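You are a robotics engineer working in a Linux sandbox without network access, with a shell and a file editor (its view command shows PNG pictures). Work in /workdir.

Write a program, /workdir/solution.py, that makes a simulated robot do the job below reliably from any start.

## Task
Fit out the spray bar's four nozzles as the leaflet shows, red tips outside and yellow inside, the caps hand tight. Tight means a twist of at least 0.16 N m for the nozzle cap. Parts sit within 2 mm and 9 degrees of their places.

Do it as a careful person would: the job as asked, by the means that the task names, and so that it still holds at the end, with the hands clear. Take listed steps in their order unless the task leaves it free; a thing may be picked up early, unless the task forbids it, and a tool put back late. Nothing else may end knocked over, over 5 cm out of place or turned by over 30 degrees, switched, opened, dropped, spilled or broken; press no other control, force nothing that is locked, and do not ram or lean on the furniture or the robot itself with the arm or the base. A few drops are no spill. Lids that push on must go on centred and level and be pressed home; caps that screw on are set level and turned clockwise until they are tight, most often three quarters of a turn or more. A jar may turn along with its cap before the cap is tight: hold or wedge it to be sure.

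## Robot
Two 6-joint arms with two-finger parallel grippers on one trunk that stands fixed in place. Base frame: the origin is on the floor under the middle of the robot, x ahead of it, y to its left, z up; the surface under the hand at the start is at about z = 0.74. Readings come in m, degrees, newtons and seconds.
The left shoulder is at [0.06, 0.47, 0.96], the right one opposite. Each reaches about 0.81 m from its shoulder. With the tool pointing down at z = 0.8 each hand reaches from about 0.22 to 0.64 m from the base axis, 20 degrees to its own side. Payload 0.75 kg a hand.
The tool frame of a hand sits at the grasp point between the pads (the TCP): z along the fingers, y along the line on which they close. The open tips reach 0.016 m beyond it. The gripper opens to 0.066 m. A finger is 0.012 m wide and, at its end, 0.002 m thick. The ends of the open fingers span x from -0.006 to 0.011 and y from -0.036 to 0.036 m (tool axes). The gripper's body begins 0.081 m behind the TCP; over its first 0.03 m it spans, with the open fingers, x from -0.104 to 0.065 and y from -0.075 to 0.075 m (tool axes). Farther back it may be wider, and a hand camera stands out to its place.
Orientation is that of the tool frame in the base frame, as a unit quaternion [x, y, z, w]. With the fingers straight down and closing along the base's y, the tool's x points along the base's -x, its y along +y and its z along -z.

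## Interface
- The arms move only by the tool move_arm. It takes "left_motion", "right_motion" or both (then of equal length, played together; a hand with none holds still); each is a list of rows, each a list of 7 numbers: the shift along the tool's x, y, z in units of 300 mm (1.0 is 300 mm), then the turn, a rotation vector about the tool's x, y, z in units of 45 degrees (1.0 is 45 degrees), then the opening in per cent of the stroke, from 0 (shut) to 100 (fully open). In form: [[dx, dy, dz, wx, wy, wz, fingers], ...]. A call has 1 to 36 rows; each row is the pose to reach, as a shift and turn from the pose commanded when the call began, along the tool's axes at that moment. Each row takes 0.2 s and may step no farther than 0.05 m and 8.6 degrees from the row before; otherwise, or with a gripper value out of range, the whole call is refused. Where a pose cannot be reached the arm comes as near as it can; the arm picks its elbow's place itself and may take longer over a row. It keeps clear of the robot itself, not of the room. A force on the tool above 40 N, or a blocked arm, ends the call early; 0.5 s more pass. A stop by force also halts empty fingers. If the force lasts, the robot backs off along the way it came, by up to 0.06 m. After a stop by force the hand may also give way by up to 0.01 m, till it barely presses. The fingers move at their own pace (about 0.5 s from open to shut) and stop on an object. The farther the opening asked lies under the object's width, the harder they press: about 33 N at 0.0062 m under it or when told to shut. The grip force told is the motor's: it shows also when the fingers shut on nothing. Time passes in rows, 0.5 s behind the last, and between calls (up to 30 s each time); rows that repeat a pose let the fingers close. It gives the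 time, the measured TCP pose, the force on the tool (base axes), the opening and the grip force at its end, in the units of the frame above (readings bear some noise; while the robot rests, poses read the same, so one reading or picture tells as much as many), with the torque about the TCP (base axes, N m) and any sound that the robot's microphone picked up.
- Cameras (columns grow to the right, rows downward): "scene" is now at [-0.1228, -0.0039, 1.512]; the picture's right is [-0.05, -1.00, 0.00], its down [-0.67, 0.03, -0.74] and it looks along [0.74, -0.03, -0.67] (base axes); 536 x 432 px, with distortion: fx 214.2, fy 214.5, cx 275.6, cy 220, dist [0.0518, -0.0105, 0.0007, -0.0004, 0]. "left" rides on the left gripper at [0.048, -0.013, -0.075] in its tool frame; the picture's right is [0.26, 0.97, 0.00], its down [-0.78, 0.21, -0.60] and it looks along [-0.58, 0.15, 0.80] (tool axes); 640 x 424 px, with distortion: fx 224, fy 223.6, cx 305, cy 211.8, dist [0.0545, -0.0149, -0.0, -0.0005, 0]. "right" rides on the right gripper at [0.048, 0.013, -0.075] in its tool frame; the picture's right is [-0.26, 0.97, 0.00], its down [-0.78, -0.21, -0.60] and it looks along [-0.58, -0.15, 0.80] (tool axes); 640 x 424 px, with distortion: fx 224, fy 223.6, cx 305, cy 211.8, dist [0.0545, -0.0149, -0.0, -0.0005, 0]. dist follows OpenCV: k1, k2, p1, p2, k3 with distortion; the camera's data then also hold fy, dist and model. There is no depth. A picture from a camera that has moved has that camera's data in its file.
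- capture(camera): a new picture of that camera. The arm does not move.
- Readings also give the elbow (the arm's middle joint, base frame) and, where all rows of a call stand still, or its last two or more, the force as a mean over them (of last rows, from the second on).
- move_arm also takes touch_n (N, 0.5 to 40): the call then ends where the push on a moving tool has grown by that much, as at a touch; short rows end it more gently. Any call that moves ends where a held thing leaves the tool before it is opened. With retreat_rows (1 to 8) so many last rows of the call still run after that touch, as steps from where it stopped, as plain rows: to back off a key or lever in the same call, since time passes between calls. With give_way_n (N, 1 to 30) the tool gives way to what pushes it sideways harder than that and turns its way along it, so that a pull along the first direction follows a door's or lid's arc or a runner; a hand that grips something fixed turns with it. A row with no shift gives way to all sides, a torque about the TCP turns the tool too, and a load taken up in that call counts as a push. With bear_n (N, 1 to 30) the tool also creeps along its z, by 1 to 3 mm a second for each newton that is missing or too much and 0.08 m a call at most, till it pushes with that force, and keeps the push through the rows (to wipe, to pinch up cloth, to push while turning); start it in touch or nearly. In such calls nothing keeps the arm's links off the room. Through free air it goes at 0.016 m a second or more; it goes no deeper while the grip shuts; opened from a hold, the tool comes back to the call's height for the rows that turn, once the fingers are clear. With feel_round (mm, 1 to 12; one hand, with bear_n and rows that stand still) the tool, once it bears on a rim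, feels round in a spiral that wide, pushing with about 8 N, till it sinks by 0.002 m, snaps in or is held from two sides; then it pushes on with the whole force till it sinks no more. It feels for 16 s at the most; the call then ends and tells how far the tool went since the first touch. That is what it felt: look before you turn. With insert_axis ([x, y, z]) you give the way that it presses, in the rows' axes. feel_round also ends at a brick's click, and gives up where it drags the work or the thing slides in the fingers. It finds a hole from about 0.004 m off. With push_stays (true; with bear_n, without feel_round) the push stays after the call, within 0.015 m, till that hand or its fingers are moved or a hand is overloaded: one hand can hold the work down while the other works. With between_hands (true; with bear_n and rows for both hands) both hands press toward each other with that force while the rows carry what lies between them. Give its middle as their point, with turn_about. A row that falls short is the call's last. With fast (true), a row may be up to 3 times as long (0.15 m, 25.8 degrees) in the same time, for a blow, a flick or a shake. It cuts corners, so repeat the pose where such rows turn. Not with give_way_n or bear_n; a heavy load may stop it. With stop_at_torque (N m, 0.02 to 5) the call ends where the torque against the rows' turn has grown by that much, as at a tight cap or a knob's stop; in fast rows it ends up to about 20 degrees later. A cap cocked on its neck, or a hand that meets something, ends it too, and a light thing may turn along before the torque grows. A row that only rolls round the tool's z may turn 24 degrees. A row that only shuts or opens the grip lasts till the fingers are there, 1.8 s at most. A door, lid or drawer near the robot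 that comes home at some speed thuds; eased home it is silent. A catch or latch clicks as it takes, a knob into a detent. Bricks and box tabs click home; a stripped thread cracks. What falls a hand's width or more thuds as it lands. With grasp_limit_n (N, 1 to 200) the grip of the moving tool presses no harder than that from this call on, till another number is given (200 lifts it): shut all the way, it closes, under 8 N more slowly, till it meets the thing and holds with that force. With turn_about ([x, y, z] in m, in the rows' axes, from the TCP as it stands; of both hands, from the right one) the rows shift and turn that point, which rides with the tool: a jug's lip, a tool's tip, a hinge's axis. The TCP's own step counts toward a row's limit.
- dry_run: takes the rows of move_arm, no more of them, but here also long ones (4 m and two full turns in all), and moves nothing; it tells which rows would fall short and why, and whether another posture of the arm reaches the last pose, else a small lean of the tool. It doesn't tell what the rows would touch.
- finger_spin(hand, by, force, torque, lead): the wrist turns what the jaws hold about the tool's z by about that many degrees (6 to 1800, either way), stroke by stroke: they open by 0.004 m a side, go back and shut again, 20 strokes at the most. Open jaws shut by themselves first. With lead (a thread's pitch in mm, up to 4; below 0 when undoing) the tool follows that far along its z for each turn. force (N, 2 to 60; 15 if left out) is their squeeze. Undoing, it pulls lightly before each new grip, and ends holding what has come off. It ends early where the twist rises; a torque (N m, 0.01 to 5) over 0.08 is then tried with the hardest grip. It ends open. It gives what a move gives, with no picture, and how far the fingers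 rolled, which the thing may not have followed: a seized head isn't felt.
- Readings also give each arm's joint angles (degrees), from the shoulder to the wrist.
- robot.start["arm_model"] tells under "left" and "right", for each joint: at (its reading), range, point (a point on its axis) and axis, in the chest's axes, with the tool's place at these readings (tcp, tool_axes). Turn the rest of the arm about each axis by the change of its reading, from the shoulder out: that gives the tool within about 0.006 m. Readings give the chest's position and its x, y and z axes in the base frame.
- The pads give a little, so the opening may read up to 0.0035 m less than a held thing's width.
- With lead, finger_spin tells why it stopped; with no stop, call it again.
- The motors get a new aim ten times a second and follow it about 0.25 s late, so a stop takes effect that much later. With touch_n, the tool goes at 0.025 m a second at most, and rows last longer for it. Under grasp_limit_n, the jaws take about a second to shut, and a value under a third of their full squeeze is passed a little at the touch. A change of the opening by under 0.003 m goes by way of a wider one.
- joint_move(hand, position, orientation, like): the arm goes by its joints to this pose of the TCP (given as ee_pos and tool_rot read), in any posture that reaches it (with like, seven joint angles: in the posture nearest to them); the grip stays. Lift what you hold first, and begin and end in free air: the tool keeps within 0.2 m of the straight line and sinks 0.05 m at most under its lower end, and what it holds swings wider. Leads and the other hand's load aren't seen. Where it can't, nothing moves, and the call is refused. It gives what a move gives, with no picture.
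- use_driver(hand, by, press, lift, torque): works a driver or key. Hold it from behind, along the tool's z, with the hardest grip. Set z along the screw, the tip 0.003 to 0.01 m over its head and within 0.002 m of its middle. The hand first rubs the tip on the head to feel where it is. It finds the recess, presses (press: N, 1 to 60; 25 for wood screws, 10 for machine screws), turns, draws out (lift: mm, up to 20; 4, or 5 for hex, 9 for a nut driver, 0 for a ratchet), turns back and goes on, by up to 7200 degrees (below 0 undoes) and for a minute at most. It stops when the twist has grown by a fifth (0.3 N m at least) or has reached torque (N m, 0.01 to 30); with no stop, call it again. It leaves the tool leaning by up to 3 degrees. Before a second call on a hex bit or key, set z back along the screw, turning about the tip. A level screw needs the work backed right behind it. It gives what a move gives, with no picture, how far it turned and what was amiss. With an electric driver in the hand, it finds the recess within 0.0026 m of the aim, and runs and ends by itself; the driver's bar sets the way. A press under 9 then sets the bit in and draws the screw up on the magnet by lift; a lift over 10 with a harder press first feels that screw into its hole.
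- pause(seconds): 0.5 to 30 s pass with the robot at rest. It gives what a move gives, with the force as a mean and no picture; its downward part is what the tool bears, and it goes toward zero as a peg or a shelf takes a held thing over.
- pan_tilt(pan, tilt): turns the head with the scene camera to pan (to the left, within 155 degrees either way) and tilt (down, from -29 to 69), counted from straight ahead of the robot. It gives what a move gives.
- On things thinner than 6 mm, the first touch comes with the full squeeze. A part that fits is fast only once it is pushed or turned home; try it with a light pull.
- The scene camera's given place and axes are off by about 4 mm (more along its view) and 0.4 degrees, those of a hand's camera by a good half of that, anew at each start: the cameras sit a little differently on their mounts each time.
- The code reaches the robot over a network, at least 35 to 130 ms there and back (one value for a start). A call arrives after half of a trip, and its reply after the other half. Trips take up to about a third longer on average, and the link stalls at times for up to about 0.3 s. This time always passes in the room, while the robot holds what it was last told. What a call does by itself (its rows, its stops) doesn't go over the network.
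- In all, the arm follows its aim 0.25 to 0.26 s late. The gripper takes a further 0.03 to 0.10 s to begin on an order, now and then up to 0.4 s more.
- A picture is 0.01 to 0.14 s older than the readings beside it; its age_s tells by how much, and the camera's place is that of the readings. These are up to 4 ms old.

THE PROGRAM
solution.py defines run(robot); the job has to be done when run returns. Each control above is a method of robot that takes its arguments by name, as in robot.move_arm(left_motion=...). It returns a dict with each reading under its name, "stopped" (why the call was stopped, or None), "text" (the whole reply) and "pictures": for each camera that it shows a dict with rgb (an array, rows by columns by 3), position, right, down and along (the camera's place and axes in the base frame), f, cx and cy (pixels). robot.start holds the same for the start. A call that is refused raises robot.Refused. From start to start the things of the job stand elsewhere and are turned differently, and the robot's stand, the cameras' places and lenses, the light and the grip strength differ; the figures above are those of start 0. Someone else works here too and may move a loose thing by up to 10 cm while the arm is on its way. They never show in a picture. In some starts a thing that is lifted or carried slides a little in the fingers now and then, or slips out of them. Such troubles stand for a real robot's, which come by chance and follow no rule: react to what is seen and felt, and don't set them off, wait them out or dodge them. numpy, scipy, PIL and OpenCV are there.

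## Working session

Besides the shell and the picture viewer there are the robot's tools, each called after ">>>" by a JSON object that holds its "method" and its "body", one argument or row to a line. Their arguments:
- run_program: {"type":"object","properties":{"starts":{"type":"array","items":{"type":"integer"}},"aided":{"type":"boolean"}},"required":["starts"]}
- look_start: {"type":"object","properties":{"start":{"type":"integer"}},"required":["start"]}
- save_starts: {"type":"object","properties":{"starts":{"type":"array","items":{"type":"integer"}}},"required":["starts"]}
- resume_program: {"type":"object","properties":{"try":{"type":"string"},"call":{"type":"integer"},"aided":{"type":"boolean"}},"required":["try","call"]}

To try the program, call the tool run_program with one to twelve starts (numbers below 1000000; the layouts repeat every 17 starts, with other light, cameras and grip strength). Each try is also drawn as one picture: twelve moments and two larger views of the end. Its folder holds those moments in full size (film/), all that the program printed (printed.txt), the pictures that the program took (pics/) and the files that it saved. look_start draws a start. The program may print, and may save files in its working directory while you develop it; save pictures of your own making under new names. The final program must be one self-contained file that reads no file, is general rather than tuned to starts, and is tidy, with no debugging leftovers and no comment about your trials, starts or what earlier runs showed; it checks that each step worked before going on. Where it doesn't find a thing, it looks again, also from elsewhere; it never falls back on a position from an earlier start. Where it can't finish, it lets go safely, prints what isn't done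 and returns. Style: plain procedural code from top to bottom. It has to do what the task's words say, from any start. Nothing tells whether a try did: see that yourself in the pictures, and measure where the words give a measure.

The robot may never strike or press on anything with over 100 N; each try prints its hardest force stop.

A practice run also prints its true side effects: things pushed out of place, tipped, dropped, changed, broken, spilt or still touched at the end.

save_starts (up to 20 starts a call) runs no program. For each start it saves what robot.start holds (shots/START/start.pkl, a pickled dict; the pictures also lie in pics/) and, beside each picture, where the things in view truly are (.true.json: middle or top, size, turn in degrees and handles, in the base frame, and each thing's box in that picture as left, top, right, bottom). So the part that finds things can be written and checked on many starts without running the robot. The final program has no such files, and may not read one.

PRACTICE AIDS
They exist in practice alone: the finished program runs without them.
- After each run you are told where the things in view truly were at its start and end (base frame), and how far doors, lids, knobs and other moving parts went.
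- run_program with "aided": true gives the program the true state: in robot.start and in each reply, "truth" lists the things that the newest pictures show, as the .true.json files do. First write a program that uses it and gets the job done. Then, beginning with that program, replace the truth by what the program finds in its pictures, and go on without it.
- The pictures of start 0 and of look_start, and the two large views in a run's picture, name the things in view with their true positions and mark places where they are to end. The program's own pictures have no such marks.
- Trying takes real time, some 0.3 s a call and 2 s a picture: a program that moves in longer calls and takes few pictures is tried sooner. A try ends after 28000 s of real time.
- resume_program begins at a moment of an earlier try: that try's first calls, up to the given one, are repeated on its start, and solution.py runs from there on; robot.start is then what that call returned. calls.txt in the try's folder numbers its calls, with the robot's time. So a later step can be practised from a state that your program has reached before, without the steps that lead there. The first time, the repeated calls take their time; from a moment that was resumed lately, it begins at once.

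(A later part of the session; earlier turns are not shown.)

```bash
cd /workdir && cat src/80_handling.py
```

```text
# ---------------------------------------------------------------- handling

SEATS = {"strainer": -25.0, "core": -9.0, "red": 2.5, "yellow": 2.5, "cap": -1.0}  # over the neck's top
SQUEEZE = {"strainer": 10, "core": 30, "red": 15, "yellow": 15, "cap": 20}


def refit_part(world, view, part):
    """Bring a loose part's pose up to date from a close picture."""
    kind, place = part["kind"], part["place"]
    guesses, spread = [place], [2, 2, 0.3, 0.02, 0.02, 0.05]
    base = place[2, 3] - depth_below(kind, place[:3, :3])
    floor = TABLE_TOP + BOARD_THICK * (base > TABLE_TOP + BOARD_THICK / 2)
    if is_level(part) and abs(base - floor) < 5:
        guesses = resting_poses(kind, np.r_[place[:2, 3], floor], [180 * (tilt_of(place) > 90)])
        spread = [3, 3, 0, 0, 0, 0.2]
    part["place"], score = best_fit([view], PARTS[kind], guesses, spread, (9, 5, 3, 2),
                                    board_screen(world))
    note("  refit", view["n"], score, part["place"][:3, 3] - place[:3, 3])  #dev
    if score < LEAST_SCORE:
        raise RuntimeError(f"a {kind} is not where it was")


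def in_hand(arm, view):
    """The pose of the held part in the fingers, from a picture and its last known pose there."""
    kind, held = arm["load"]
    views = [{**view, "camera": arm["camera"]}]
    spread, reaches = [1.5, 0.3, 1.5, 0.03, 0.1, 0.1], (7, 4, 3, 2)
    guesses = [held @ pose(axes=turn(Z, yaw)) for yaw in (0, 20, 40)]
    found, score = best_fit(views, PARTS[kind], guesses, spread, reaches)
    if score < 0.6:
        guesses = [pose(held[:3, 3] + (x, 0, z), turn(Y, tilt) @ held[:3, :3])
                   for x in (-5, 0, 5) for z in (-4, 4) for tilt in (-50, -25, 0, 25, 50)]
        other = best_fit(views, PARTS[kind], guesses, spread, reaches)
        found, score = other if other[1] > score + 0.12 else (found, score)
    note("  in hand", view["n"], score, (found - held)[:3, 3], "turn", np.degrees(np.cross(held[:3, 2], found[:3, 2]))[1], true((grip_pose(arm) @ held)[:3, 3]))  #dev
    line_of_sight = unit(found[:3, 3] - arm["camera"][:3, 3])
    doubtful = np.clip((found - held)[:3, 3] @ line_of_sight, -1.5, 1.5)
    return shifted(found, -doubtful * line_of_sight)


def feel_ground(world, arm, grip, height):
    """Touch the ground, thought to be this far under the fingers at this pose, and rise again.

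    Gives how much higher it is than was thought.
    """
    glide(world, arm, shifted(grip, -(height + 8) * Z), pace=4)
    higher = lowest_corner(grip_pose(arm)) - lowest_corner(grip) + height
    note("  touch", higher)  #dev
    return higher if abs(higher) < 4 else 0.0


def come_again(world, arm, grip, opening=None):
    """Rise, and come down to just over this pose."""
    drive(world, arm, [solve_joints(arm, shifted(grip, height * Z))
                       for height in (3, 9, 15, 18, 18.5, 15, 11, 8, 6)], opening)


def pick(world, arm, part, grasp):
    """Take a part and lift it. A core is so low that the height of the grasp has to be felt."""
    kind, exact = part["kind"], part["kind"] == "core" and is_level(part)
    arm["missed"].append(grasp_on(part, grasp))
    make_way(world, arm)
    travel(world, arm, shifted(grasp_on(part, grasp), 26 * Z), open_width(kind) + 6)
    view = sight(world, arm)
    refit_part(world, view, part)
    grip = view["to_arm"] @ grasp_on(part, grasp)
    arm["opening"] = open_width(kind)
    if exact:
        level = grip[2, 3] + feel_ground(world, arm, grip, GRIP_END[kind] + half_height(kind))
        come_again(world, arm, grip)
    else:
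        glide(world, arm, shifted(grip, 8 * Z), pace=4)
    for tries_left in (3, 2, 1, 0):
        view = sight(world, arm)
        refit_part(world, view, part)
        grip = view["to_arm"] @ grasp_on(part, grasp)
        felt = (level - grip[2, 3] if exact else 0.0) * Z
        was = true(part["place"][:3, 3])  #dev
        error = settle(world, arm, grip[:3, 3] + felt, tolerance=1.3)
        note("  pick", arm["hand"], kind, np.round(grasp), "err", error, world["settles"], was)  #dev
        if length(error[:2]) > 3 or error[2] < -2.5:
            raise RuntimeError(f"the fingers did not get down to a {kind}")
        if not tries_left or error[2] < (1.0 if exact else 2.2):
            break
        come_again(world, arm, shifted(grip, felt))
    before = grip_pose(arm)  #dev
    set_fingers(world, arm, 0, grasp_limit_n=SQUEEZE[kind])
    note("  closed", arm["width"], (grip_pose(arm) - before)[:3, 3])  #dev
    if not 6 < arm["width"] < 2 * RADII[kind] + 2.5:
        raise RuntimeError(f"the fingers missed a {kind}")
    held = inverse(grip_pose(arm)) @ shifted(view["to_arm"], felt) @ part["place"]
    world["parts"] = [other for other in world["parts"] if other is not part]
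    arm["missed"].pop()
    squaring = rotation(np.cross(held[:3, 2], unit(held[:3, 2] * (1, 0, 1))))
    arm["load"] = kind, pose(held[:3, 3] * (1, 0, 1), squaring @ held[:3, :3])
    glide(world, arm, shifted(grip, 26 * Z), pace=7)


def set_down(world, arm, wanted, taker=None, leans=()):
    """Put the held part on a free spot of the board."""
    kind, held = arm["load"]
    grip, part = plan_release(world, arm, kind, held, wanted, taker, leans)
    travel(world, arm, shifted(grip, 12 * Z))
    view = sight(world, arm)
    place = grip @ in_hand(arm, view)
    gap = place[2, 3] - depth_below(kind, place[:3, :3]) - ground(world, place[:3, 3])
    grip = view["to_arm"] @ shifted(grip, np.clip(-gap, 0, 4) * Z)
    error = settle(world, arm, grip[:3, 3], tolerance=3)
    part["place"][:2, 3] = place[:2, 3] - error[:2]
    set_fingers(world, arm, open_width(kind))
    arm["load"] = None
    world["parts"].append(part)
    note("  set down", part["place"][:3, 3], "tilt", tilt_of(place), "gap", gap, error)  #dev
    glide(world, arm, shifted(grip, 26 * Z), pace=5)


def neck_in(world, view, index):
    """The middle of a neck's top, as this picture shows it."""
    world["bar"] = fit_pose([view], BAR, world["bar"], [0.5, 0.5, 0, 0, 0, 0.002], (4, 3, 2))[0]
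    place, match = fit_pose([view], NECK, world["bar"] @ NECKS[index], [0.3, 0.3, 0, 0, 0, 0], (3, 2))
    note("  neck", view["n"], view["fit"][0], "bar", on_board(world, world["bar"][:3, 3])[:2], "local", place[:2, 3] - neck_top(world, index)[:2], share_seen(match), share_seen(match_edges(view, BAR, world["bar"], 2)))  #dev
    if share_seen(match_edges(view, BAR, world["bar"], 2)) < 0.15:
        raise RuntimeError("the bar is not where it was")
    return place[:3, 3]


def hide_load(arm, view, held):
    kind = arm["load"][0]
    pixels = project(view["lens"], apply(inverse(arm["camera"]) @ held, PARTS[kind]["rows"][:, 0]))
    hull = cv2.convexHull(np.rint(pixels).astype(np.int32))
    cv2.fillConvexPoly(view["free"], hull, 0)
    cv2.polylines(view["free"], [hull], True, 0, 7)


def hover(world, arm, index):
    """Hold the part just over a neck; gives the neck's top and the part's foot in the fingers."""
    kind, held = arm["load"]
    lean = np.degrees(np.arctan2(held[0, 2], -held[2, 2])) + SLANT[kind]
    room, heading = neck_heading(world, arm, index, lean)
    if room < 1:
        return None, None
    axes, foot = hand_axes(heading, lean), apply(held, -half_height(kind) * Z)
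    travel(world, arm, pose(neck_top(world, index) + 20 * Z - axes @ foot, axes))
    for height in (9, 3.5):
        view = sight(world, arm)
        held = in_hand(arm, view)
        if angle_between(held[:3, 2], arm["load"][1][:3, 2]) > 12:
            arm["load"] = kind, held
            return None, None
        hide_load(arm, view, held)
        top = apply(view["to_arm"], neck_in(world, view, index))
        foot = apply(held, -half_height(kind) * Z)
        error = settle(world, arm, top + height * Z, foot, height / 3.5)
        note("   top", top, "foot", foot, "err", error, world["settles"])  #dev
    arm["load"] = kind, held
    return top, foot


def lower_in(world, arm, kind, top, foot):
    """Lower the held part, circling lightly if it meets the rim; tells whether it went in.

    A slanted part dips its front edge into the bore first, and then slides ahead till it drops.
    """
    ahead = unit(grip_pose(arm)[:3, 2] * (1, 1, 0))
    axes = np.array([ahead, np.cross(Z, ahead), Z])
    depth = half_height(kind) - SEATS[kind]
    if kind in ("strainer", "core"):
        depth = lowest_corner(grip_pose(arm)) - apply(grip_pose(arm), foot)[2]
    slide = -0.11 * SLANT[kind]
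    for radius, slack in ((0, 1.3), (1.0, 2.0), (1.8, 2.8)):
        if radius:
            way = [(*offset, -depth - 2) for offset in [*circle(radius, 8)] * 2 + [(0, 0)] * 2]
        else:
            way = np.linspace((-slide, 0, 1.5), (slide, 0, -depth - 1), 7 + int(depth / 2))
        nudge(world, arm, foot, top - apply(grip_pose(arm), foot) + way @ axes)
        left = apply(grip_pose(arm), foot)[2] - top[2] + depth
        note("  down", kind, radius, axes @ (apply(grip_pose(arm), foot) - top), "left", left, look(world, arm)["n"], true(top))  #dev
        if left < slack + (kind == "strainer"):
            return True
    return False


def insert(world, arm, index):
    """Bring the held part into or onto a neck, and let go of it once it has gone in."""
    kind = arm["load"][0]
    for _ in range(3):
        top, foot = hover(world, arm, index)
        if top is None:
            break
        above = shifted(grip_pose(arm), 8 * Z)
        if lower_in(world, arm, kind, top, foot):
            set_fingers(world, arm, arm["width"] + 5)
            arm["load"] = None
            note("  open", look(world, arm)["n"], true(top))  #dev
            glide(world, arm, above, 45, pace=5)
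            return True
        glide(world, arm, above, pace=4)
    return False


def nearest_arm(world, point):
    return min(world["arms"].values(), key=lambda arm: length(point - arm["points"][1]))


def judge_seat(views, neck, kind):
    """The part of this kind that the pictures show on a neck, seated or not, if there is one."""
    walls = [(NECK_WALL, neck @ pose(axes=turn(Z, side))) for side in range(0, 360, 45)]
    seat = neck[:3, 3] + (SEATS[kind] - half_height(kind)) * Z
    guesses = [neck @ pose((SEATS[kind] - 2.5 * (kind == "cap")) * Z, turn(Z, yaw))
               for yaw in range(0, 60, 10)]
    right = best_fit(views, CORE_TOP if kind == "core" else PARTS[kind], guesses,
                     [0.5, 0.5, 1.5, 0, 0, 0.2], (5, 4, 3, 2), walls)
    guesses = [shifted(guess, slip * guess[:3, 2] * (1, 1, 0)) for slip in (0, 4)
               for point in np.linspace(neck[:3, 3], seat, 3)[:2]
               for guess in resting_poses(kind, point, (0, 30, 70))]
    wrong = best_fit(views, PARTS[kind], guesses, [2, 2, 2, 0.2, 0.2, 0.2], (7, 4, 3, 2), walls)
    note("  on neck", views[0]["n"], kind, right[1], (right[0] - neck)[:3, 3] - SEATS[kind] * Z, "other", wrong[1], (wrong[0] - neck)[:3, 3] - SEATS[kind] * Z, tilt_of(wrong[0]), true(seat))  #dev
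    seated = wrong[1] < right[1] + 0.12
    part = make_part(kind, *(right if seated else wrong))
    part.update(seated=seated, floor=neck[2, 3], sunk=neck[2, 3] + SEATS[kind] - part["place"][2, 3])
    is_there = part["score"] > 0.5 if seated else part["score"] > 0.6 and part["sunk"] < 0
    return part if is_there else None


def part_on_neck(world, kind, index):
    """Look at a neck from above and aslant, and judge what is on it."""
    arm, views = nearest_arm(world, neck_top(world, index)), []
    heading = neck_heading(world, arm, index, 32)[1]
    make_way(world, arm)
    for back in (0, 70):
        point = neck_top(world, index) - back * turn(Z, heading) @ X
        travel(world, arm, raised(pose(point, hand_axes(heading, 32))), 50)
        views.append({**sight(world, arm), "play": 1.2})
    return judge_seat(views, world["bar"] @ NECKS[index], kind)
```

```bash
cd /workdir && cat src/05_dev.py src/10_base.py src/85_screwing.py src/90_job.py
```

```text
import os, pickle, time  #dev
LOG = []  #dev
def note(*words):  #dev
    with np.printoptions(precision=2, suppress=True, linewidth=200):  #dev
        print(*[round(float(w), 2) if isinstance(w, (float, np.floating)) else w for w in words], flush=True, **({"file": open("notes.txt", "a")} if "/runs/" in os.getcwd() else {}))  #dev
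def trace(world, arm, kind, reply, view=None, **more):  #dev
    world["calls"] = world.get("calls", 0) + 1  #dev
    world["time"] = reply.get("time", world.get("time"))  #dev
    entry = dict(kind=kind, call=world["calls"], hand=arm["hand"], reply={k: v for k, v in reply.items() if k != "pictures"}, **{k: np.copy(arm[k]) for k in ("q", "aim", "way", "width")}, **more)  #dev
    if view is not None:  #dev
        world["shots"] = view["n"] = entry["n"] = world.get("shots", 0) + 1  #dev
        entry["view"] = {k: v for k, v in view.items() if k not in ("smooth", "free")}  #dev
    LOG.append(entry)  #dev
    with open("log.pkl", "ab") as f: pickle.dump(entry, f)  #dev
def keep(world, name):  #dev
    pickle.dump({k: v for k, v in world.items() if k != "robot"}, open(name + ".pkl", "wb"))  #dev
def true(near, radius=14):  #dev
    found = [t for t in LOG[-1]["reply"].get("truth", []) if "spray bar" not in t["name"] and length(np.array(t.get("centre", [9, 9])[:2]) * 1000 - near[:2]) < radius]  #dev
    return "T:" + ";".join("%s %d,%d,%d t%d y%d" % (t["name"].replace("nozzle ", "").replace("swirl ", "")[:3], *np.rint(np.array(t["centre"]) * 1000), t["tilt"], t["yaw"]) for t in found)  #dev
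"""Fit out the spray bar: strainers, swirl cores, tips, then caps screwed hand tight.

Lengths are in mm, joint angles in radians, and poses are 4 x 4 matrices in the base frame.
"""
from itertools import product

import cv2
import numpy as np
from scipy.linalg import block_diag
from scipy.spatial import ConvexHull
from scipy.spatial.transform import Rotation

HANDS = ("left", "right")
SIDE = {"left": 1.0, "right": -1.0}
JOINTS = [0, 1, 3, 4, 5, 6]  # the third of the seven readings is no joint
X, Y, Z = np.eye(3)
STROKE = 66.0
FINGERTIP = np.array([3.4, 0.0, 16.0])  # middle of the fingers' ends, in the tool frame
UPPER_ARM, FOREARM, WRIST_TO_TOOL, ELBOW_SET = 305.8, 300.0, 200.0, 0.1958
TABLE_TOP = 740.0
DECK_FRONT, DECK_TOP = 178.0, 866.0  # the plate that carries the arms, with a margin


# ---------------------------------------------------------------- geometry

def unit(v):
    return v / np.maximum(np.linalg.norm(v, axis=-1, keepdims=True), 1e-12)


def length(v):
    return float(np.linalg.norm(v))


def angle_between(a, b):
    return float(np.degrees(np.arccos(np.clip(unit(a) @ unit(b), -1, 1))))


def azimuth(v):
    return float(np.degrees(np.arctan2(v[1], v[0])))


def wrapped(degrees):
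    return (degrees + 180) % 360 - 180


def rotation(vector):
    return cv2.Rodrigues(np.asarray(vector, float))[0]


def rotation_vector(matrix):
    return Rotation.from_matrix(matrix).as_rotvec()


def turn(axis, degrees):
    return rotation(np.radians(degrees) * axis)


def pose(position=(0, 0, 0), axes=None):
    result = np.eye(4)
    result[:3, 3] = position
    if axes is not None:
        result[:3, :3] = axes
    return result


def inverse(frame):
    return pose(-frame[:3, 3] @ frame[:3, :3], frame[:3, :3].T)


def apply(frame, points):
    return np.asarray(points) @ frame[:3, :3].T + frame[:3, 3]


def shifted(frame, shift):
    return pose(frame[:3, 3] + shift, frame[:3, :3])


def squared_up(matrix):
    u, _, vt = np.linalg.svd(matrix)
    return u @ vt


# ---------------------------------------------------------------- kinematics

def forward(arm, q):
    """The tool's pose at these joint angles, and its Jacobian."""
    frame, points, axes = np.eye(4), [], []
    for axis, point, change in zip(arm["axes"], arm["points"], q - arm["at"]):
        points.append(apply(frame, point))
        axes.append(frame[:3, :3] @ axis)
        step = rotation(axis * change)
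        frame = frame @ pose(point - step @ point, step)
    frame = frame @ arm["tool"]
    axes = np.array(axes)
    return frame, np.vstack([np.cross(axes, frame[:3, 3] - np.array(points)).T, axes.T])


def refine_joints(arm, tool, q):
    """The joint angles close to q that give this tool pose."""
    scale = np.array([1, 1, 1, 200, 200, 200])
    for _ in range(12):
        frame, jacobian = forward(arm, q)
        error = scale * np.r_[tool[:3, 3] - frame[:3, 3],
                              rotation_vector(tool[:3, :3] @ frame[:3, :3].T)]
        if length(error) < 0.01:
            break
        jacobian = jacobian * scale[:, None]
        q = q + np.linalg.solve(jacobian.T @ jacobian + 40 * np.eye(6), jacobian.T @ error)
    return q


def camera_pose(picture):
    axes = np.c_[picture["right"], picture["down"], picture["along"]]
    return pose(1000 * np.array(picture["position"]), squared_up(axes))


def tool_pose(reply, hand):
    return pose(1000 * np.array(reply[hand + "_ee_pos"]),
                Rotation.from_quat(reply[hand + "_tool_rot"]).as_matrix())


def make_arm(start, hand):
    """An arm's geometry, the corrections to it that pictures will tell, and its state."""
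    model = start["arm_model"][hand]
    chest = pose(1000 * np.array(start["chest position"]), np.array(start["chest axes"]).T)
    tool = chest @ pose(1000 * np.array(model["tcp"]), squared_up(np.array(model["tool_axes"]).T))
    at = np.radians(model["at"])[JOINTS]
    arm = {
        "hand": hand, "at": at, "tool": tool,
        "limits": np.radians(model["range"])[JOINTS],
        "points": apply(chest, 1000 * np.array(model["point"])[JOINTS]),
        "axes": unit(np.array(model["axis"])[JOINTS] @ chest[:3, :3].T),
        "camera": inverse(tool @ pose(FINGERTIP)) @ camera_pose(start["pictures"][hand]),
        "base": np.eye(4), "offsets": np.zeros(6), "end": pose(FINGERTIP),
        "q": at.copy(), "aim": tool_pose(start, hand), "way": np.zeros(6), "sag": 0.0,
        "width": 1000 * start[hand + "_grip_width"], "opening": STROKE, "load": None,
        "aim_known": False, "missed": [],
    }
    arm["signs"] = np.sign(forward(arm, np.zeros(6))[1][3:].sum(axis=0))
    return arm


def grip_pose(arm, q=None):
    """Where the middle between the fingers' ends truly is, with the tool's axes."""
    q = arm["q"] if q is None else q
    return arm["base"] @ forward(arm, q + arm["offsets"])[0] @ arm["end"]


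def true_camera(arm, q):
    return grip_pose(arm, q) @ arm["camera"]


def hand_axes(heading, lean):
    """Fingers down and closing level, the camera toward the heading, the tips leaning that way."""
    return turn(Z, heading) @ turn(Y, -lean) @ np.diag([1.0, -1.0, -1.0])


def bearing(arm, point):
    return azimuth(point - arm["points"][1])


def solve_joints(arm, grip):
    """The joint readings that put the fingers' ends at this pose, or None if out of reach."""
    tool = inverse(arm["base"]) @ grip @ inverse(arm["end"])
    wrist = apply(tool, -WRIST_TO_TOOL * Z) - arm["points"][1]
    cosine = (wrist @ wrist - UPPER_ARM ** 2 - FOREARM ** 2) / (2 * UPPER_ARM * FOREARM)
    if abs(cosine) > 0.99:
        return None
    bend, waist = np.arccos(cosine), np.arctan2(wrist[1], wrist[0])
    shoulder = (np.arctan2(length(wrist[:2]), wrist[2]) - ELBOW_SET
                - np.arctan2(FOREARM * np.sin(bend), UPPER_ARM + FOREARM * cosine))
    rest = (rotation(waist * Z) @ rotation((shoulder + bend + ELBOW_SET) * Y)).T @ tool[:3, :3]
    q = np.array([waist, shoulder, bend + ELBOW_SET, np.arctan2(rest[1, 2], rest[0, 2]),
                  np.arccos(np.clip(rest[2, 2], -1, 1)), np.arctan2(rest[2, 1], -rest[2, 0])])
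    return refine_joints(arm, tool, q * arm["signs"]) - arm["offsets"]


def ease(arm, q):
    """Degrees by which a posture keeps from joint limits, a straight elbow and a straight wrist."""
    if q is None:
        return -1.0
    corners = apply(forward(arm, q)[0], np.vstack(HAND_BODY) + FINGERTIP)
    if ((corners[:, 0] < DECK_FRONT) & (corners[:, 2] < DECK_TOP)).any():
        return -1.0
    return float(np.degrees(min((q - arm["limits"][:, 0]).min(), (arm["limits"][:, 1] - q).min(),
                                0.5 * (q[2] - 0.5), q[4] - 0.2, 2.6 - q[2])))


# ---------------------------------------------------------------- screwing a cap on

THREAD_DEPTH, THREAD_TURN = 5.0, 1080.0


def screw_pose(centre, heading, lean):
    return pose(centre + 2.5 * Z, hand_axes(heading, lean)) @ pose(3.5 * Z)


def heading_of(arm):
    return azimuth(np.cross(Z, grip_pose(arm)[:3, 1]))


def plan_strokes(arm, centre):
    """The swing to either side, and the lean, of the longest stroke around a cap."""
    choices, middle = [(0, 0)], bearing(arm, centre) + 180
    for lean in (-25, -32, -38):
        for swing in range(10, 61, 5):
            ends = [screw_pose(centre, middle + side, lean) for side in (-swing, 0, swing + 6)]
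            if min(reach_ease(arm, end) for end in ends) > 3:
                choices.append((swing, lean))
    return max(choices)


def stroke(world, arm, centre, middle, swing, lean):
    """Swing back, grip the cap and turn it clockwise; tells whether the twist stopped the hand."""
    centre = centre - THREAD_DEPTH * min(world["turned"] / THREAD_TURN, 1) * Z
    back = [(side, 3) for side in np.arange(wrapped(heading_of(arm) - middle), swing + 6, 6)]
    back += [(swing + side, side / 2) for side in (6, 4, 2, 0)]
    forth = [(side, 0) for side in np.arange(swing - 5, -swing - 1, -5)]
    back, forth = ([solve_joints(arm, screw_pose(centre + lift * Z, middle + side, lean))
                    for side, lift in way] for way in (back, forth))
    drive(world, arm, back)
    set_fingers(world, arm, 0, grasp_limit_n=25 if world["stops"] == 0 else 200)
    if abs(arm["width"] - 2 * RADII["cap"]) > 5:
        raise RuntimeError("the fingers missed a cap")
    first = heading_of(arm)
    e0 = (grip_pose(arm) - screw_pose(centre, first, lean))[:3, 3]  #dev
    stopped = drive(world, arm, forth, stop_at_torque=0.25)
    world["turned"] += wrapped(first - heading_of(arm))
    reply = LOG[-1]["reply"]; note("   stroke", arm["hand"], swing, lean, round(world["turned"]), e0, (grip_pose(arm) - screw_pose(centre, heading_of(arm), lean))[:3, 3], arm["width"], reply[arm["hand"] + "_ft_torque"][2], reply[arm["hand"] + "_wrist_force"], reply[arm["hand"] + "_grasp_force"])  #dev
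    set_fingers(world, arm, 46)
    return stopped


def screw_on(world, index):
    """Turn a cap, stroke by stroke, till the twist stops the hand; gives the angle.

    The leaning hand swings around the cap's axis, and follows the cap down its thread.
    """
    top, before = neck_top(world, index), world["turned"]
    arm = max(world["arms"].values(),
              key=lambda arm: (plan_strokes(arm, top), arm is nearest_arm(world, top)))
    (swing, lean), middle = plan_strokes(arm, top), bearing(arm, top) + 180
    make_way(world, arm)
    travel(world, arm, screw_pose(top + 21 * Z, middle + swing + 6, lean), 50)
    view = sight(world, arm)
    centre = apply(view["to_arm"], neck_in(world, view, index)) + SEATS["cap"] * Z
    glide(world, arm, screw_pose(centre + 3 * Z, middle + swing + 6, lean), 46, pace=5)
    while world["turned"] < before + 1.3 * THREAD_TURN:
        if stroke(world, arm, centre, middle, swing, lean):
            world["stops"] += 1
            break
    glide(world, arm, shifted(grip_pose(arm), 22 * Z), pace=5)
    return world["turned"] - before


# ---------------------------------------------------------------- the job

STEPS = [(kind, index) for kinds in (["strainer"] * 4, ["core"] * 4, ["red", "yellow", "yellow", "red"],
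                                     ["cap"] * 4) for index, kind in enumerate(kinds)]


def choose_part(world, kind, count):
    """The leftmost of the likeliest loose parts of a kind, as the necks are served from the left."""
    parts = [part for part in world["parts"] if part["kind"] == kind and part["score"] > LEAST_SCORE]
    if not parts:
        raise RuntimeError(f"no loose {kind} was found")
    parts.sort(key=lambda part: 0.001 * max(beyond_board(world, part["place"][:3, 3]), 70) - part["score"])
    return max(parts[:count], key=lambda part: part["place"][1, 3])


def best_grasp(world, part, leans, shifts=(0,)):
    """The best arm, with the merit of its grasp and the grasp, given the leans for each hand."""
    plans = {hand: plan_grasp(world, arm, part, leans[hand], shifts)
             for hand, arm in world["arms"].items()}
    hand = max(HANDS, key=plans.get)
    return world["arms"][hand], *plans[hand]


def restand(world, part, index):
    """Move a part that can't be fitted as it is: more upright, and nearer to the neck's arm."""
    upright = tilt_of(part["place"]) <= 20
    leans = (-15, 8, 30) if upright else (-45, -38, -28, -15, 8, 22, 33, 40)
    arm, value, grasp = best_grasp(world, part, dict.fromkeys(HANDS, leans), (-3, 0, 3))
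    note("  indirect", value)  #dev
    if value == -np.inf:
        raise RuntimeError(f"a {part['kind']} is out of reach")
    pick(world, arm, part, grasp)
    taker = nearest_arm(world, neck_top(world, index))
    wanted = world["board"][:3, 3] * (1, 0, 1) + (-90, 110 * SIDE[arm["hand"]] * (taker is arm), 0)
    set_down(world, arm, wanted, taker, fitting_leans(world, taker, part["kind"], index))


def bring_part(world, kind, index, count):
    """Put a loose part on a neck, or else bring it a step nearer to that."""
    part = choose_part(world, kind, count)
    centre = part["place"][:3, 3]
    if not part["inspected"] and (tilt_of(part["place"]) > 20 or -3 < beyond_board(world, centre) < 13):
        return inspect(world, nearest_arm(world, centre), part)
    leans = {hand: fitting_leans(world, arm, kind, index) * (tilt_of(part["place"]) <= 20)
             for hand, arm in world["arms"].items()}
    arm, value, grasp = best_grasp(world, part, leans)
    note("  direct", value)  #dev
    if value < 4:
        return restand(world, part, index)
    pick(world, arm, part, grasp)
    world["neck_visited"] = True
    if not insert(world, arm, index):
        set_down(world, arm, centre)


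def check_neck(world, kind, index):
    """Tell whether a part sits as it should; if not, take it off again or screw it on further."""
    part = part_on_neck(world, kind, index)
    if part is None or not part["seated"]:
        world.update(neck_visited=part is not None, turned=0.0, stops=0)
        if part is not None:
            restand(world, part, index)
        return False
    if kind != "cap":
        return True
    progress = (part["sunk"] / THREAD_DEPTH + min(world["turned"] / THREAD_TURN, 1)) / 2
    seems_tight = world["stops"] > 0 and progress > 0.6
    return screw_on(world, index) < 130 and seems_tight


def clear_hands(world):
    """Put down what is still held, and open the fingers."""
    for arm in world["arms"].values():
        if arm["load"]:
            set_fingers(world, arm, 0)
        if arm["load"] and arm["width"] > 6:
            set_down(world, arm, grip_pose(arm)[:3, 3])
        elif arm["opening"] == 0:
            set_fingers(world, arm, arm["width"] + 12)
        arm["load"] = None


def do_step(world, kind, index, count):
    """Work on a neck till its next part sits; after a mishap the table is looked over anew."""
    world.update(neck_visited=False, turned=0.0, stops=0)
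    for _ in range(16):
        try:
            if not world["surveyed"]:
                clear_hands(world)
                take_stock(world)
                world["surveyed"] = True
                keep(world, "t%d" % world["done"]); note("call", world["calls"])  #dev
            if not world["neck_visited"]:
                bring_part(world, kind, index, count)
            if world["neck_visited"] and check_neck(world, kind, index):
                return True
        except (RuntimeError, world["robot"].Refused) as trouble:
            print(f"Looking again, as {trouble}.")
            note("TROUBLE", trouble); world["troubles"] = world.get("troubles", 0) + 1  #dev
            if world["troubles"] > world.get("patience", 4): return False  #dev
            world["surveyed"] = False
    return False


def work(world):
    for number, (kind, index) in enumerate(STEPS):
        if number < world["done"] or number >= world.get("until", 99): continue  #dev
        note("STEP", number, kind, index, "call", world["calls"], "time", world.get("time")); keep(world, "s%d" % number)  #dev
        if not do_step(world, kind, index, sum(other == kind for other, _ in STEPS[number:])):
            return
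        world["done"] += 1


def run(robot):
    world = {"robot": robot, "arms": {hand: make_arm(robot.start, hand) for hand in HANDS},
             "board": None, "parts": [], "surveyed": False, "done": 0}
    world["calls"] = 0  #dev
    world.update(globals().get("EXTRA", {}))  #dev
    work(world)
    make_way(world, None)
```

```bash
cd /workdir && cat src/20_shapes.py src/25_models.py src/30_edges.py; cat t22.py; cat ed.py
```

```text
# ---------------------------------------------------------------- shapes
# A shape is a set of convex solids with sample points along their edges. An edge's tone gives the
# ways in which the (logarithmic) colour may change across it, from the inside to the outside.

TONES = {
    "dark": [(0.33, 0.33, 0.33)] * 2, "bright": [(-0.33, -0.33, -0.33)] * 2,
    "green": [(1.0, -1.0, 0.0)] * 2, "red": [(-0.6, 0.6, 0.0)] * 2,
    "yellow": [(-0.5, -0.35, 0.55), (-0.5, 0.0, 0.0)], "blue": [(0.6, 0.0, -0.6)] * 2,
    "brass": [(-0.3, -0.4, 0.7), (-0.4, 0.0, 0.0)], "grey": [(0.1, 1.25, -0.35), (-0.55, 0.6, -1.0)],
}


def circle(radius, count=24):
    angles = 2 * np.pi * np.arange(count) / count
    return radius * np.c_[np.cos(angles), np.sin(angles)]


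def prism(corners, low, high, tone, place=np.eye(4), spacing=2.0):
    """A convex polygon (corners anticlockwise) drawn out along z."""
    corners = np.c_[corners, np.zeros(len(corners))]
    following = np.roll(corners, -1, axis=0)
    normals = unit(np.cross(following - corners, Z))
    rows = []
    for a, b, normal, before in zip(corners, following, normals, np.roll(normals, 1, axis=0)):
        for start, end, other in ((a + low * Z, b + low * Z, -Z), (a + high * Z, b + high * Z, Z),
                                  (a + low * Z, a + high * Z, before)):
            count = max(1, round(length(end - start) / spacing))
            rows += [(start + (end - start) * (k + 0.5) / count, unit(end - start),
                      unit(normal + other), normal, other) for k in range(count)]
    rows = np.array(rows) @ place[:3, :3].T
    rows[:, 0] += place[:3, 3]
    faces = np.vstack([normals, -Z, Z]) @ place[:3, :3].T
    levels = np.r_[(normals * corners).sum(axis=1), -low, high] + faces @ place[:3, 3]
    return {"rows": rows, "tone": tone, "faces": faces, "levels": levels}


def cylinder(radius, low, high, tone, place=np.eye(4)):
    return prism(circle(1.006 * radius), low, high, tone, place)


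def box(x0, x1, y0, y1, low, high, tone, spacing=3.0):
    return prism([(x0, y0), (x1, y0), (x1, y1), (x0, y1)], low, high, tone, spacing=spacing)


def ring(radius, height, tone, place=np.eye(4), count=24):
    """A circle that shows on a face, such as the mouth of a hole."""
    out = np.c_[circle(1.0, count), np.zeros(count)]
    up = np.tile(Z, (count, 1))
    rows = np.stack([radius * out + height * Z, np.cross(up, out), out, up, -up], axis=1)
    rows = rows @ place[:3, :3].T
    rows[:, 0] += place[:3, 3]
    return {"rows": rows, "tone": tone}


def line(start, end, outward, tone):
    count = round(length(np.subtract(end, start)))
    rows = [(point, unit(np.subtract(end, start)), outward, Z, -Z)
            for point in np.linspace(start, end, count + 1)[1:-1]]
    return {"rows": np.array(rows, float), "tone": tone}


def shape(*pieces):
    drawn = [piece for piece in pieces if piece["tone"]]
    counts = [len(piece["rows"]) for piece in drawn]
    return {
        "rows": np.concatenate([piece["rows"] for piece in drawn]),
        "tone": np.repeat([piece["tone"] for piece in drawn], counts),
        "colour": np.repeat([TONES[piece["tone"]] for piece in drawn], counts, axis=0),
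        "painted": np.repeat(["faces" not in piece for piece in drawn], counts),
        "solids": [piece for piece in pieces if "faces" in piece],
    }


def entry_along(solid, eye, rays):
    """How far along each ray it enters the solid (infinite where it misses)."""
    room = solid["levels"] - solid["faces"] @ eye
    speed = rays @ solid["faces"].T
    reach = room / np.where(np.abs(speed) < 1e-9, 1e-9, speed)
    enters = np.where(speed < -1e-9, reach, 0).max(axis=1)
    leaves = np.where(speed < -1e-9, np.inf, reach).min(axis=1)
    return np.where(enters < leaves, enters, np.inf)


def outline(model, eye):
    """The edge samples that stand out from this viewpoint, and their outward directions."""
    points, tangents, outward, first, second = model["rows"].transpose(1, 0, 2)
    rays = points - eye
    chosen = np.flatnonzero((first * rays).sum(axis=1) * (second * rays).sum(axis=1) < 0)
    rays, painted = rays[chosen], model["painted"][chosen]
    across = unit(np.cross(tangents[chosen], rays))
    across *= np.sign((across * outward[chosen]).sum(axis=1))[:, None]
    near = 1 - 0.5 / np.linalg.norm(rays, axis=1)
    seen = ~painted | (np.abs((first[chosen] * unit(rays)).sum(axis=1)) > 0.3)
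    for solid in model["solids"]:
        alike = ~painted & (model["tone"][chosen] == solid["tone"])
        entry = entry_along(solid, eye, rays + 0.7 * alike[:, None] * across)
        seen &= np.where(alike, np.isinf(entry), entry > near)
    return chosen[seen], across[seen]


# ---------------------------------------------------------------- the things, as measured
# The board's frame has its origin in the middle of its top, and the bar's on the board under its
# tee. A part's frame is in its middle, with z the way that is up when it is fitted.

BOARD_HALF, BOARD_THICK = np.array([150.0, 320.0]), 14.0
BAR_ON_BOARD = pose((74.4, 0, 0))
NECKS = [pose((0, y, 55)) for y in (135, 45, -45, -135)]
BORE = 8.0
HOLDERS = [pose((-15.3, 75 + 58 * k, 0)) for k in range(4)]

BOARD = shape(
    *[box(-150, 150, -320, 320, low, low + 4.9, None, 2.0) for low in (-5, -BOARD_THICK)],
    box(-150, 150, -320, 320, -0.1, 0, "green", 10.0),
    box(48.5, 60.5, -161.5, 161.5, 0, 9.3, "dark"),
    *[box(48.5, 101.5, low, low + 11.5, 0, 9.3, "dark") for low in (-161.5, 150)],
    *[box(90, 101.5, low, low + 20, 0, 9.3, "dark") for low in (-150, 130)],
    *[ring(3, 10, "bright", pose((x, y, 0))) for x in (54.5, 95.5) for y in (-155.5, 155.5)],
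    *[ring(5.5, 10.5, "dark", holder) for holder in HOLDERS],
    *[cylinder(8.2, 0, 10.5, None, holder) for holder in HOLDERS],
    *[box(59.5, 89.5, neck[1, 3] - 15, neck[1, 3] + 15, 0, 63, None) for neck in NECKS],
    box(67, 83, -135, 135, 10, 26, None), box(65, 120, -10, 10, 8, 28, None))

NECK = shape(box(-14, 14, -14, 14, -46, -25, "dark", 1.5), cylinder(10.5, -16, 0, "dark"),
             cylinder(12, -25, -17, None), ring(BORE, 0, "dark"))
NECK_WALL = box(BORE, 10.5, -4.4, 4.4, -30, 0, None)  # an eighth of it

BAR = shape(
    *[box(-14, 14, neck[1, 3] - 14, neck[1, 3] + 14, 9, 30, "dark") for neck in NECKS],
    *[cylinder(10.5, -16, 0, "dark", neck) for neck in NECKS],
    *[cylinder(12, -25, -17, None, neck) for neck in NECKS],
    box(-10.3, 10.3, -10.3, 10.3, 8.7, 28.3, "brass"), box(5, 45, -10, 10, 8, 28, None),
    cylinder(8, -135, 135, None, pose((0, 0, 18), turn(X, 90))))

PARTS = {
    "strainer": shape(cylinder(7.5, 10, 12, "bright"), ring(3.3, 12, "dark"),
                      cylinder(4.7, -9.5, 10, "grey"), cylinder(5.1, -12, -9.5, "bright")),
    "core": shape(prism(circle(7.5, 6), -4, 4, "brass")),
    **{colour: shape(cylinder(7.5, -7.5, -2.5, colour), cylinder(5.7, -2.5, 4.7, colour),
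                     cylinder(4.2, 4.7, 7.5, colour), ring(0.75, 7.5, "dark", count=8))
       for colour in ("red", "yellow", "blue")},
    "cap": shape(cylinder(15, -9, 9, "grey"), ring(5.8, 9, "dark"),
                 ring(11.3, 9, "dark", pose(axes=turn(X, 180)))),
}

CORE_TOP = shape(prism(circle(7.0, 6), 3.9, 4, "brass", spacing=1))  # what shows of it in a bore
RADII = {kind: 15.0 if kind == "cap" else 7.5 for kind in PARTS}

# Corners of a finger: y counts outward from its pad, and z back from its end.
FINGER_END = np.array([(5.24, 0, 0), (-5.24, 0, 0)])
FINGER_HULL = np.array([(4.6, 0, 0), (-4.6, 0, 0), (-36, 9.4, -71), (15, 8, -75), (5.5, 36, -37),
                        (20, 50, -60), (-36, 70, -75), (20, 70, -75)])

# Corners of the convex pieces of a hand, from the middle between the fingers' ends.
FINGER = np.array([(5.3, 0, 0), (-5.3, 0, 0), (5.3, 2.5, 0), (-5.3, 2, 0), (9.2, 14.4, -25),
                   (-36, 0, -80), (-36, 30, -80), (18, 0, -80), (18, 40, -80)])
HAND_BODY = [np.array([(x, y, z) for x in xs for y in (-half, half) for z in (front, -135)], float)
             for xs, half, front in (((-40, 25), 76, -92), ((20, 63), 36, -90), ((-108, -30), 26, -116))]


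def on_finger(points, width, side):
    return (np.asarray(points) + Y * width / 2) * (1, side, 1)


def finger_edges(width):
    lines = []
    for side in (-1, 1):
        front, back, inner, outer = on_finger([*FINGER_END, (-15.85, 2.89, -30), (9.2, 14.4, -25)],
                                              width, side)
        lines += [line(front, back, Z, "dark"), line(back, inner, -side * Y, "dark"),
                  line(front, outer, Z, "dark")]
    return shape(*lines)


# ---------------------------------------------------------------- pictures

def project(lens, points):
    """Pixels of points given in the camera's own frame."""
    fx, fy, cx, cy, k1, k2, p1, p2, k3 = lens
    depth = np.maximum(points[..., 2], 1.0)
    x, y = points[..., 0] / depth, points[..., 1] / depth
    r2 = np.minimum(x * x + y * y, 4.0)
    radial = 1 + r2 * (k1 + r2 * (k2 + r2 * k3))
    inside = r2 < 4.0
    u = x * radial + inside * (2 * p1 * x * y + p2 * (r2 + 2 * x * x))
    v = y * radial + inside * (2 * p2 * x * y + p1 * (r2 + 2 * y * y))
    return np.stack([fx * u + cx, fy * v + cy], axis=-1)


def pixels_of(view, points):
    return project(view["lens"], apply(inverse(view["camera"]), points))


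def rays_of(view, pixels):
    fx, fy, cx, cy = view["lens"][:4]
    matrix = np.array([[fx, 0, cx], [0, fy, cy], [0, 0, 1]])
    flat = cv2.undistortPoints(np.reshape(pixels, (-1, 1, 2)).astype(float), matrix,
                               view["lens"][4:])[:, 0]
    return unit(np.c_[flat, np.ones(len(flat))]) @ view["camera"][:3, :3].T


def sample(image, pixels):
    """The image's values at an (n, m, 2) array of pixels."""
    return cv2.remap(image, pixels.astype(np.float32), None, cv2.INTER_LINEAR)


def is_free(view, pixels):
    """Which pixels lie in the picture and clear of the fingers."""
    rows, columns = view["free"].shape
    u = np.clip(np.rint(pixels[..., 0]), 0, columns - 1).astype(int)
    v = np.clip(np.rint(pixels[..., 1]), 0, rows - 1).astype(int)
    return view["free"][v, u] > 0


def strongest(change, colour, steps, favour):
    """Place, strength and index of the best edge along each row of colour changes."""
    strength = (colour @ change.transpose(0, 2, 1)).max(axis=1)
    before, middle, after = strength[:, :-2], strength[:, 1:-1], strength[:, 2:]
    peaks = np.where((middle >= before) & (middle > after), np.maximum(middle, 0), 0)
    best = np.arange(len(peaks)), (peaks * favour).argmax(axis=1)
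    bend = np.minimum(before[best] - 2 * middle[best] + after[best], -1e-6)
    offset = steps[best[1]] + np.clip(0.25 * (before[best] - after[best]) / bend, -0.25, 0.25)
    return offset, np.where((peaks * favour)[best] > 0, peaks[best], 0), best[1]


def match_edges(view, model, place, reach, screens=()):
    """Search the picture across the model's outline, up to reach pixels either way.

    Gives the edge points, how many pixels each moves outward per mm of shift, the offsets at
    which edges were found, and how clear these are (0 to 1). Screens are (solid, pose) pairs
    that may stand in front.
    """
    eye = view["camera"][:3, 3]
    chosen, across = outline(model, apply(inverse(place), eye))
    points = apply(place, model["rows"][chosen, 0])
    keep = is_free(view, pixels_of(view, points))
    for solid, frame in screens:
        keep &= entry_along(solid, apply(inverse(frame), eye), (points - eye) @ frame[:3, :3]) > 0.98
    chosen, points, across = chosen[keep], points[keep], across[keep] @ place[:3, :3].T
    if not len(chosen):
        return {"points": points, "slope": points, "offset": np.zeros(0), "clear": np.zeros(0),
                "chosen": chosen}
    spread = pixels_of(view, points[:, None] + 0.05 * np.vstack([np.zeros(3), np.eye(3)]))
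    pixels, per_mm = spread[:, 0], (spread[:, 1:] - spread[:, :1]) / 0.05
    along = unit(np.einsum("nk,nkp->np", model["rows"][chosen, 1] @ place[:3, :3].T, per_mm))
    normal = along[:, ::-1] * (1, -1)
    normal *= np.sign(np.einsum("nk,nkp,np->n", across, per_mm, normal))[:, None]
    steps = np.arange(-reach - 1.5, reach + 1.51, 0.5)
    line = pixels[:, None] + steps[:, None] * normal[:, None]
    profile = 25 + sum(sample(view["smooth"], line + side * along[:, None]) / 3.0
                       for side in (-1, 0, 1))
    change, level = profile[:, 4:] - profile[:, :-4], profile[:, 2:-2]
    colour, steps = model["colour"][chosen], steps[3:-3]
    rough, _, best = strongest(change / level, colour, steps, np.exp(-0.7 * (steps / reach) ** 2))
    level = level[np.arange(len(best)), best + 1][:, None]
    offset, strength, _ = strongest(change / level, colour, steps,
                                    np.abs(steps - rough[:, None]) < 1.3)
    clear = np.clip((strength - 0.03) / 0.12, 0, 1)
    clear *= is_free(view, pixels + offset[:, None] * normal)
    return {"points": points, "slope": np.einsum("nkp,np->nk", per_mm, normal), "offset": offset,
            "clear": clear, "chosen": chosen}


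def twist_rows(match, centre):
    """Pixels that each edge moves for a shift and a small turn about the centre."""
    return np.c_[match["slope"], np.cross(match["points"] - centre, match["slope"])]


def robust_step(rows, offsets, clear, state, spread, tolerance):
    """The step that best explains the offsets, with state kept to about its spread."""
    prior = np.diag(1.0 / np.asarray(spread, float) ** 2)
    step = np.zeros(rows.shape[1])
    for scale in tolerance * np.array([3, 2, 1.4, 1, 1, 1]):
        weight = clear / (1 + ((offsets - rows @ step) / scale) ** 2) ** 2
        step = np.linalg.solve((rows.T * weight) @ rows + prior,
                               rows.T @ (weight * offsets) - prior @ state)
    return step


def agreement(match, tolerance=1.0):
    return match["clear"] * np.exp(-0.5 * (match["offset"] / tolerance) ** 2)


def joined(matches):
    return {key: np.concatenate([match[key] for match in matches]) for key in matches[0]}


def fit_pose(views, model, place, spread, reaches, screens=()):
    """Move the model, by about spread (shift, then turn), till its outline fits the pictures.

    Of several pictures each has a little play, as its camera's place is not known exactly.
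    """
    plays = np.repeat([view.get("play", 0.5 * (len(views) > 1)) for view in views], 3)
    spread = np.maximum(np.r_[spread, plays], 1e-6)
    state = np.zeros(len(spread))
    for reach in reaches:
        matches = [match_edges({**view, "camera": shifted(view["camera"], -play)}, model, place,
                               reach, screens) for view, play in zip(views, state[6:].reshape(-1, 3))]
        match = joined(matches)
        rows = np.c_[twist_rows(match, place[:3, 3]), block_diag(*[m["slope"] for m in matches])]
        step = robust_step(rows, match["offset"], match["clear"], state, spread, reach / 3)
        match["offset"] = match["offset"] - rows @ step
        state += step
        place = pose(place[:3, 3] + step[:3], rotation(step[3:6]) @ place[:3, :3])
    return place, match


def share_seen(match):
    tolerance = np.hypot(0.55, 0.4 * np.linalg.norm(match["slope"], axis=1))
    return agreement(match, tolerance).sum() / (len(match["offset"]) + 3)


def best_fit(views, model, guesses, spread, reaches, screens=()):
    """The best of the fits from these poses, and the share of its outline that was seen."""
    for stage, kept in ((reaches[:2], 5), (reaches[1:], 1)):
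        fits = [fit_pose(views, model, guess, spread, stage, screens) for guess in guesses]
        fits = sorted(fits, key=lambda fit: -share_seen(fit[1]))[:kept]
        guesses = [place for place, _ in fits]
    return guesses[0], share_seen(fits[0][1])


from dev import *
import dev
from multiprocessing import Pool
import re,collections
D=[d for d in pickle.load(open('/tmp/necks.pkl','rb')) if d['kind'] in (sys.argv[1:] or PARTS)]; dev.true=lambda *a:''; W=[]; dev.note=lambda *w:W.append(w)
def ev(d):
    W.clear(); kind=d['kind']; p=judge_seat([{**v,'play':1.2} for v in d['views']],d['neck'],kind); w=W[-1]
    m=re.search(kind[:3]+r' [-\d]+,[-\d]+,(\d+) t(\d+)',d['T'])
    return (kind,m and (int(m[1])//2*2,round(min(int(m[2]),180-int(m[2]))/30)*30),p and bool(p['seated'])),[w[3],w[4][2],w[6]-w[3],w[7][2],w[8]]
G=collections.defaultdict(list)
for k,r in Pool(2).map(ev,D): G[str(k).replace('np.','')].append(r)
for k in sorted(G): print(k,len(G[k]),np.min(G[k],0),np.max(G[k],0) if len(G[k])>1 else '')

def sub(f,*pairs):
    s=open(f).read()
    for a,b in pairs:
        assert s.count(a)==1,(f,a,s.count(a)); s=s.replace(a,b)
    open(f,'w').write(s)
def redef(f,name,new):
    import re
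    s=open(f).read(); a=s.index('def '+name+'('); m=re.search(r'\n\n\n(?=\S|$)',s[a:]); b=a+m.end() if m else len(s)
    open(f,'w').write(s[:a]+(new.strip('\n')+'\n\n\n' if new.strip() else '')+s[b:])
```

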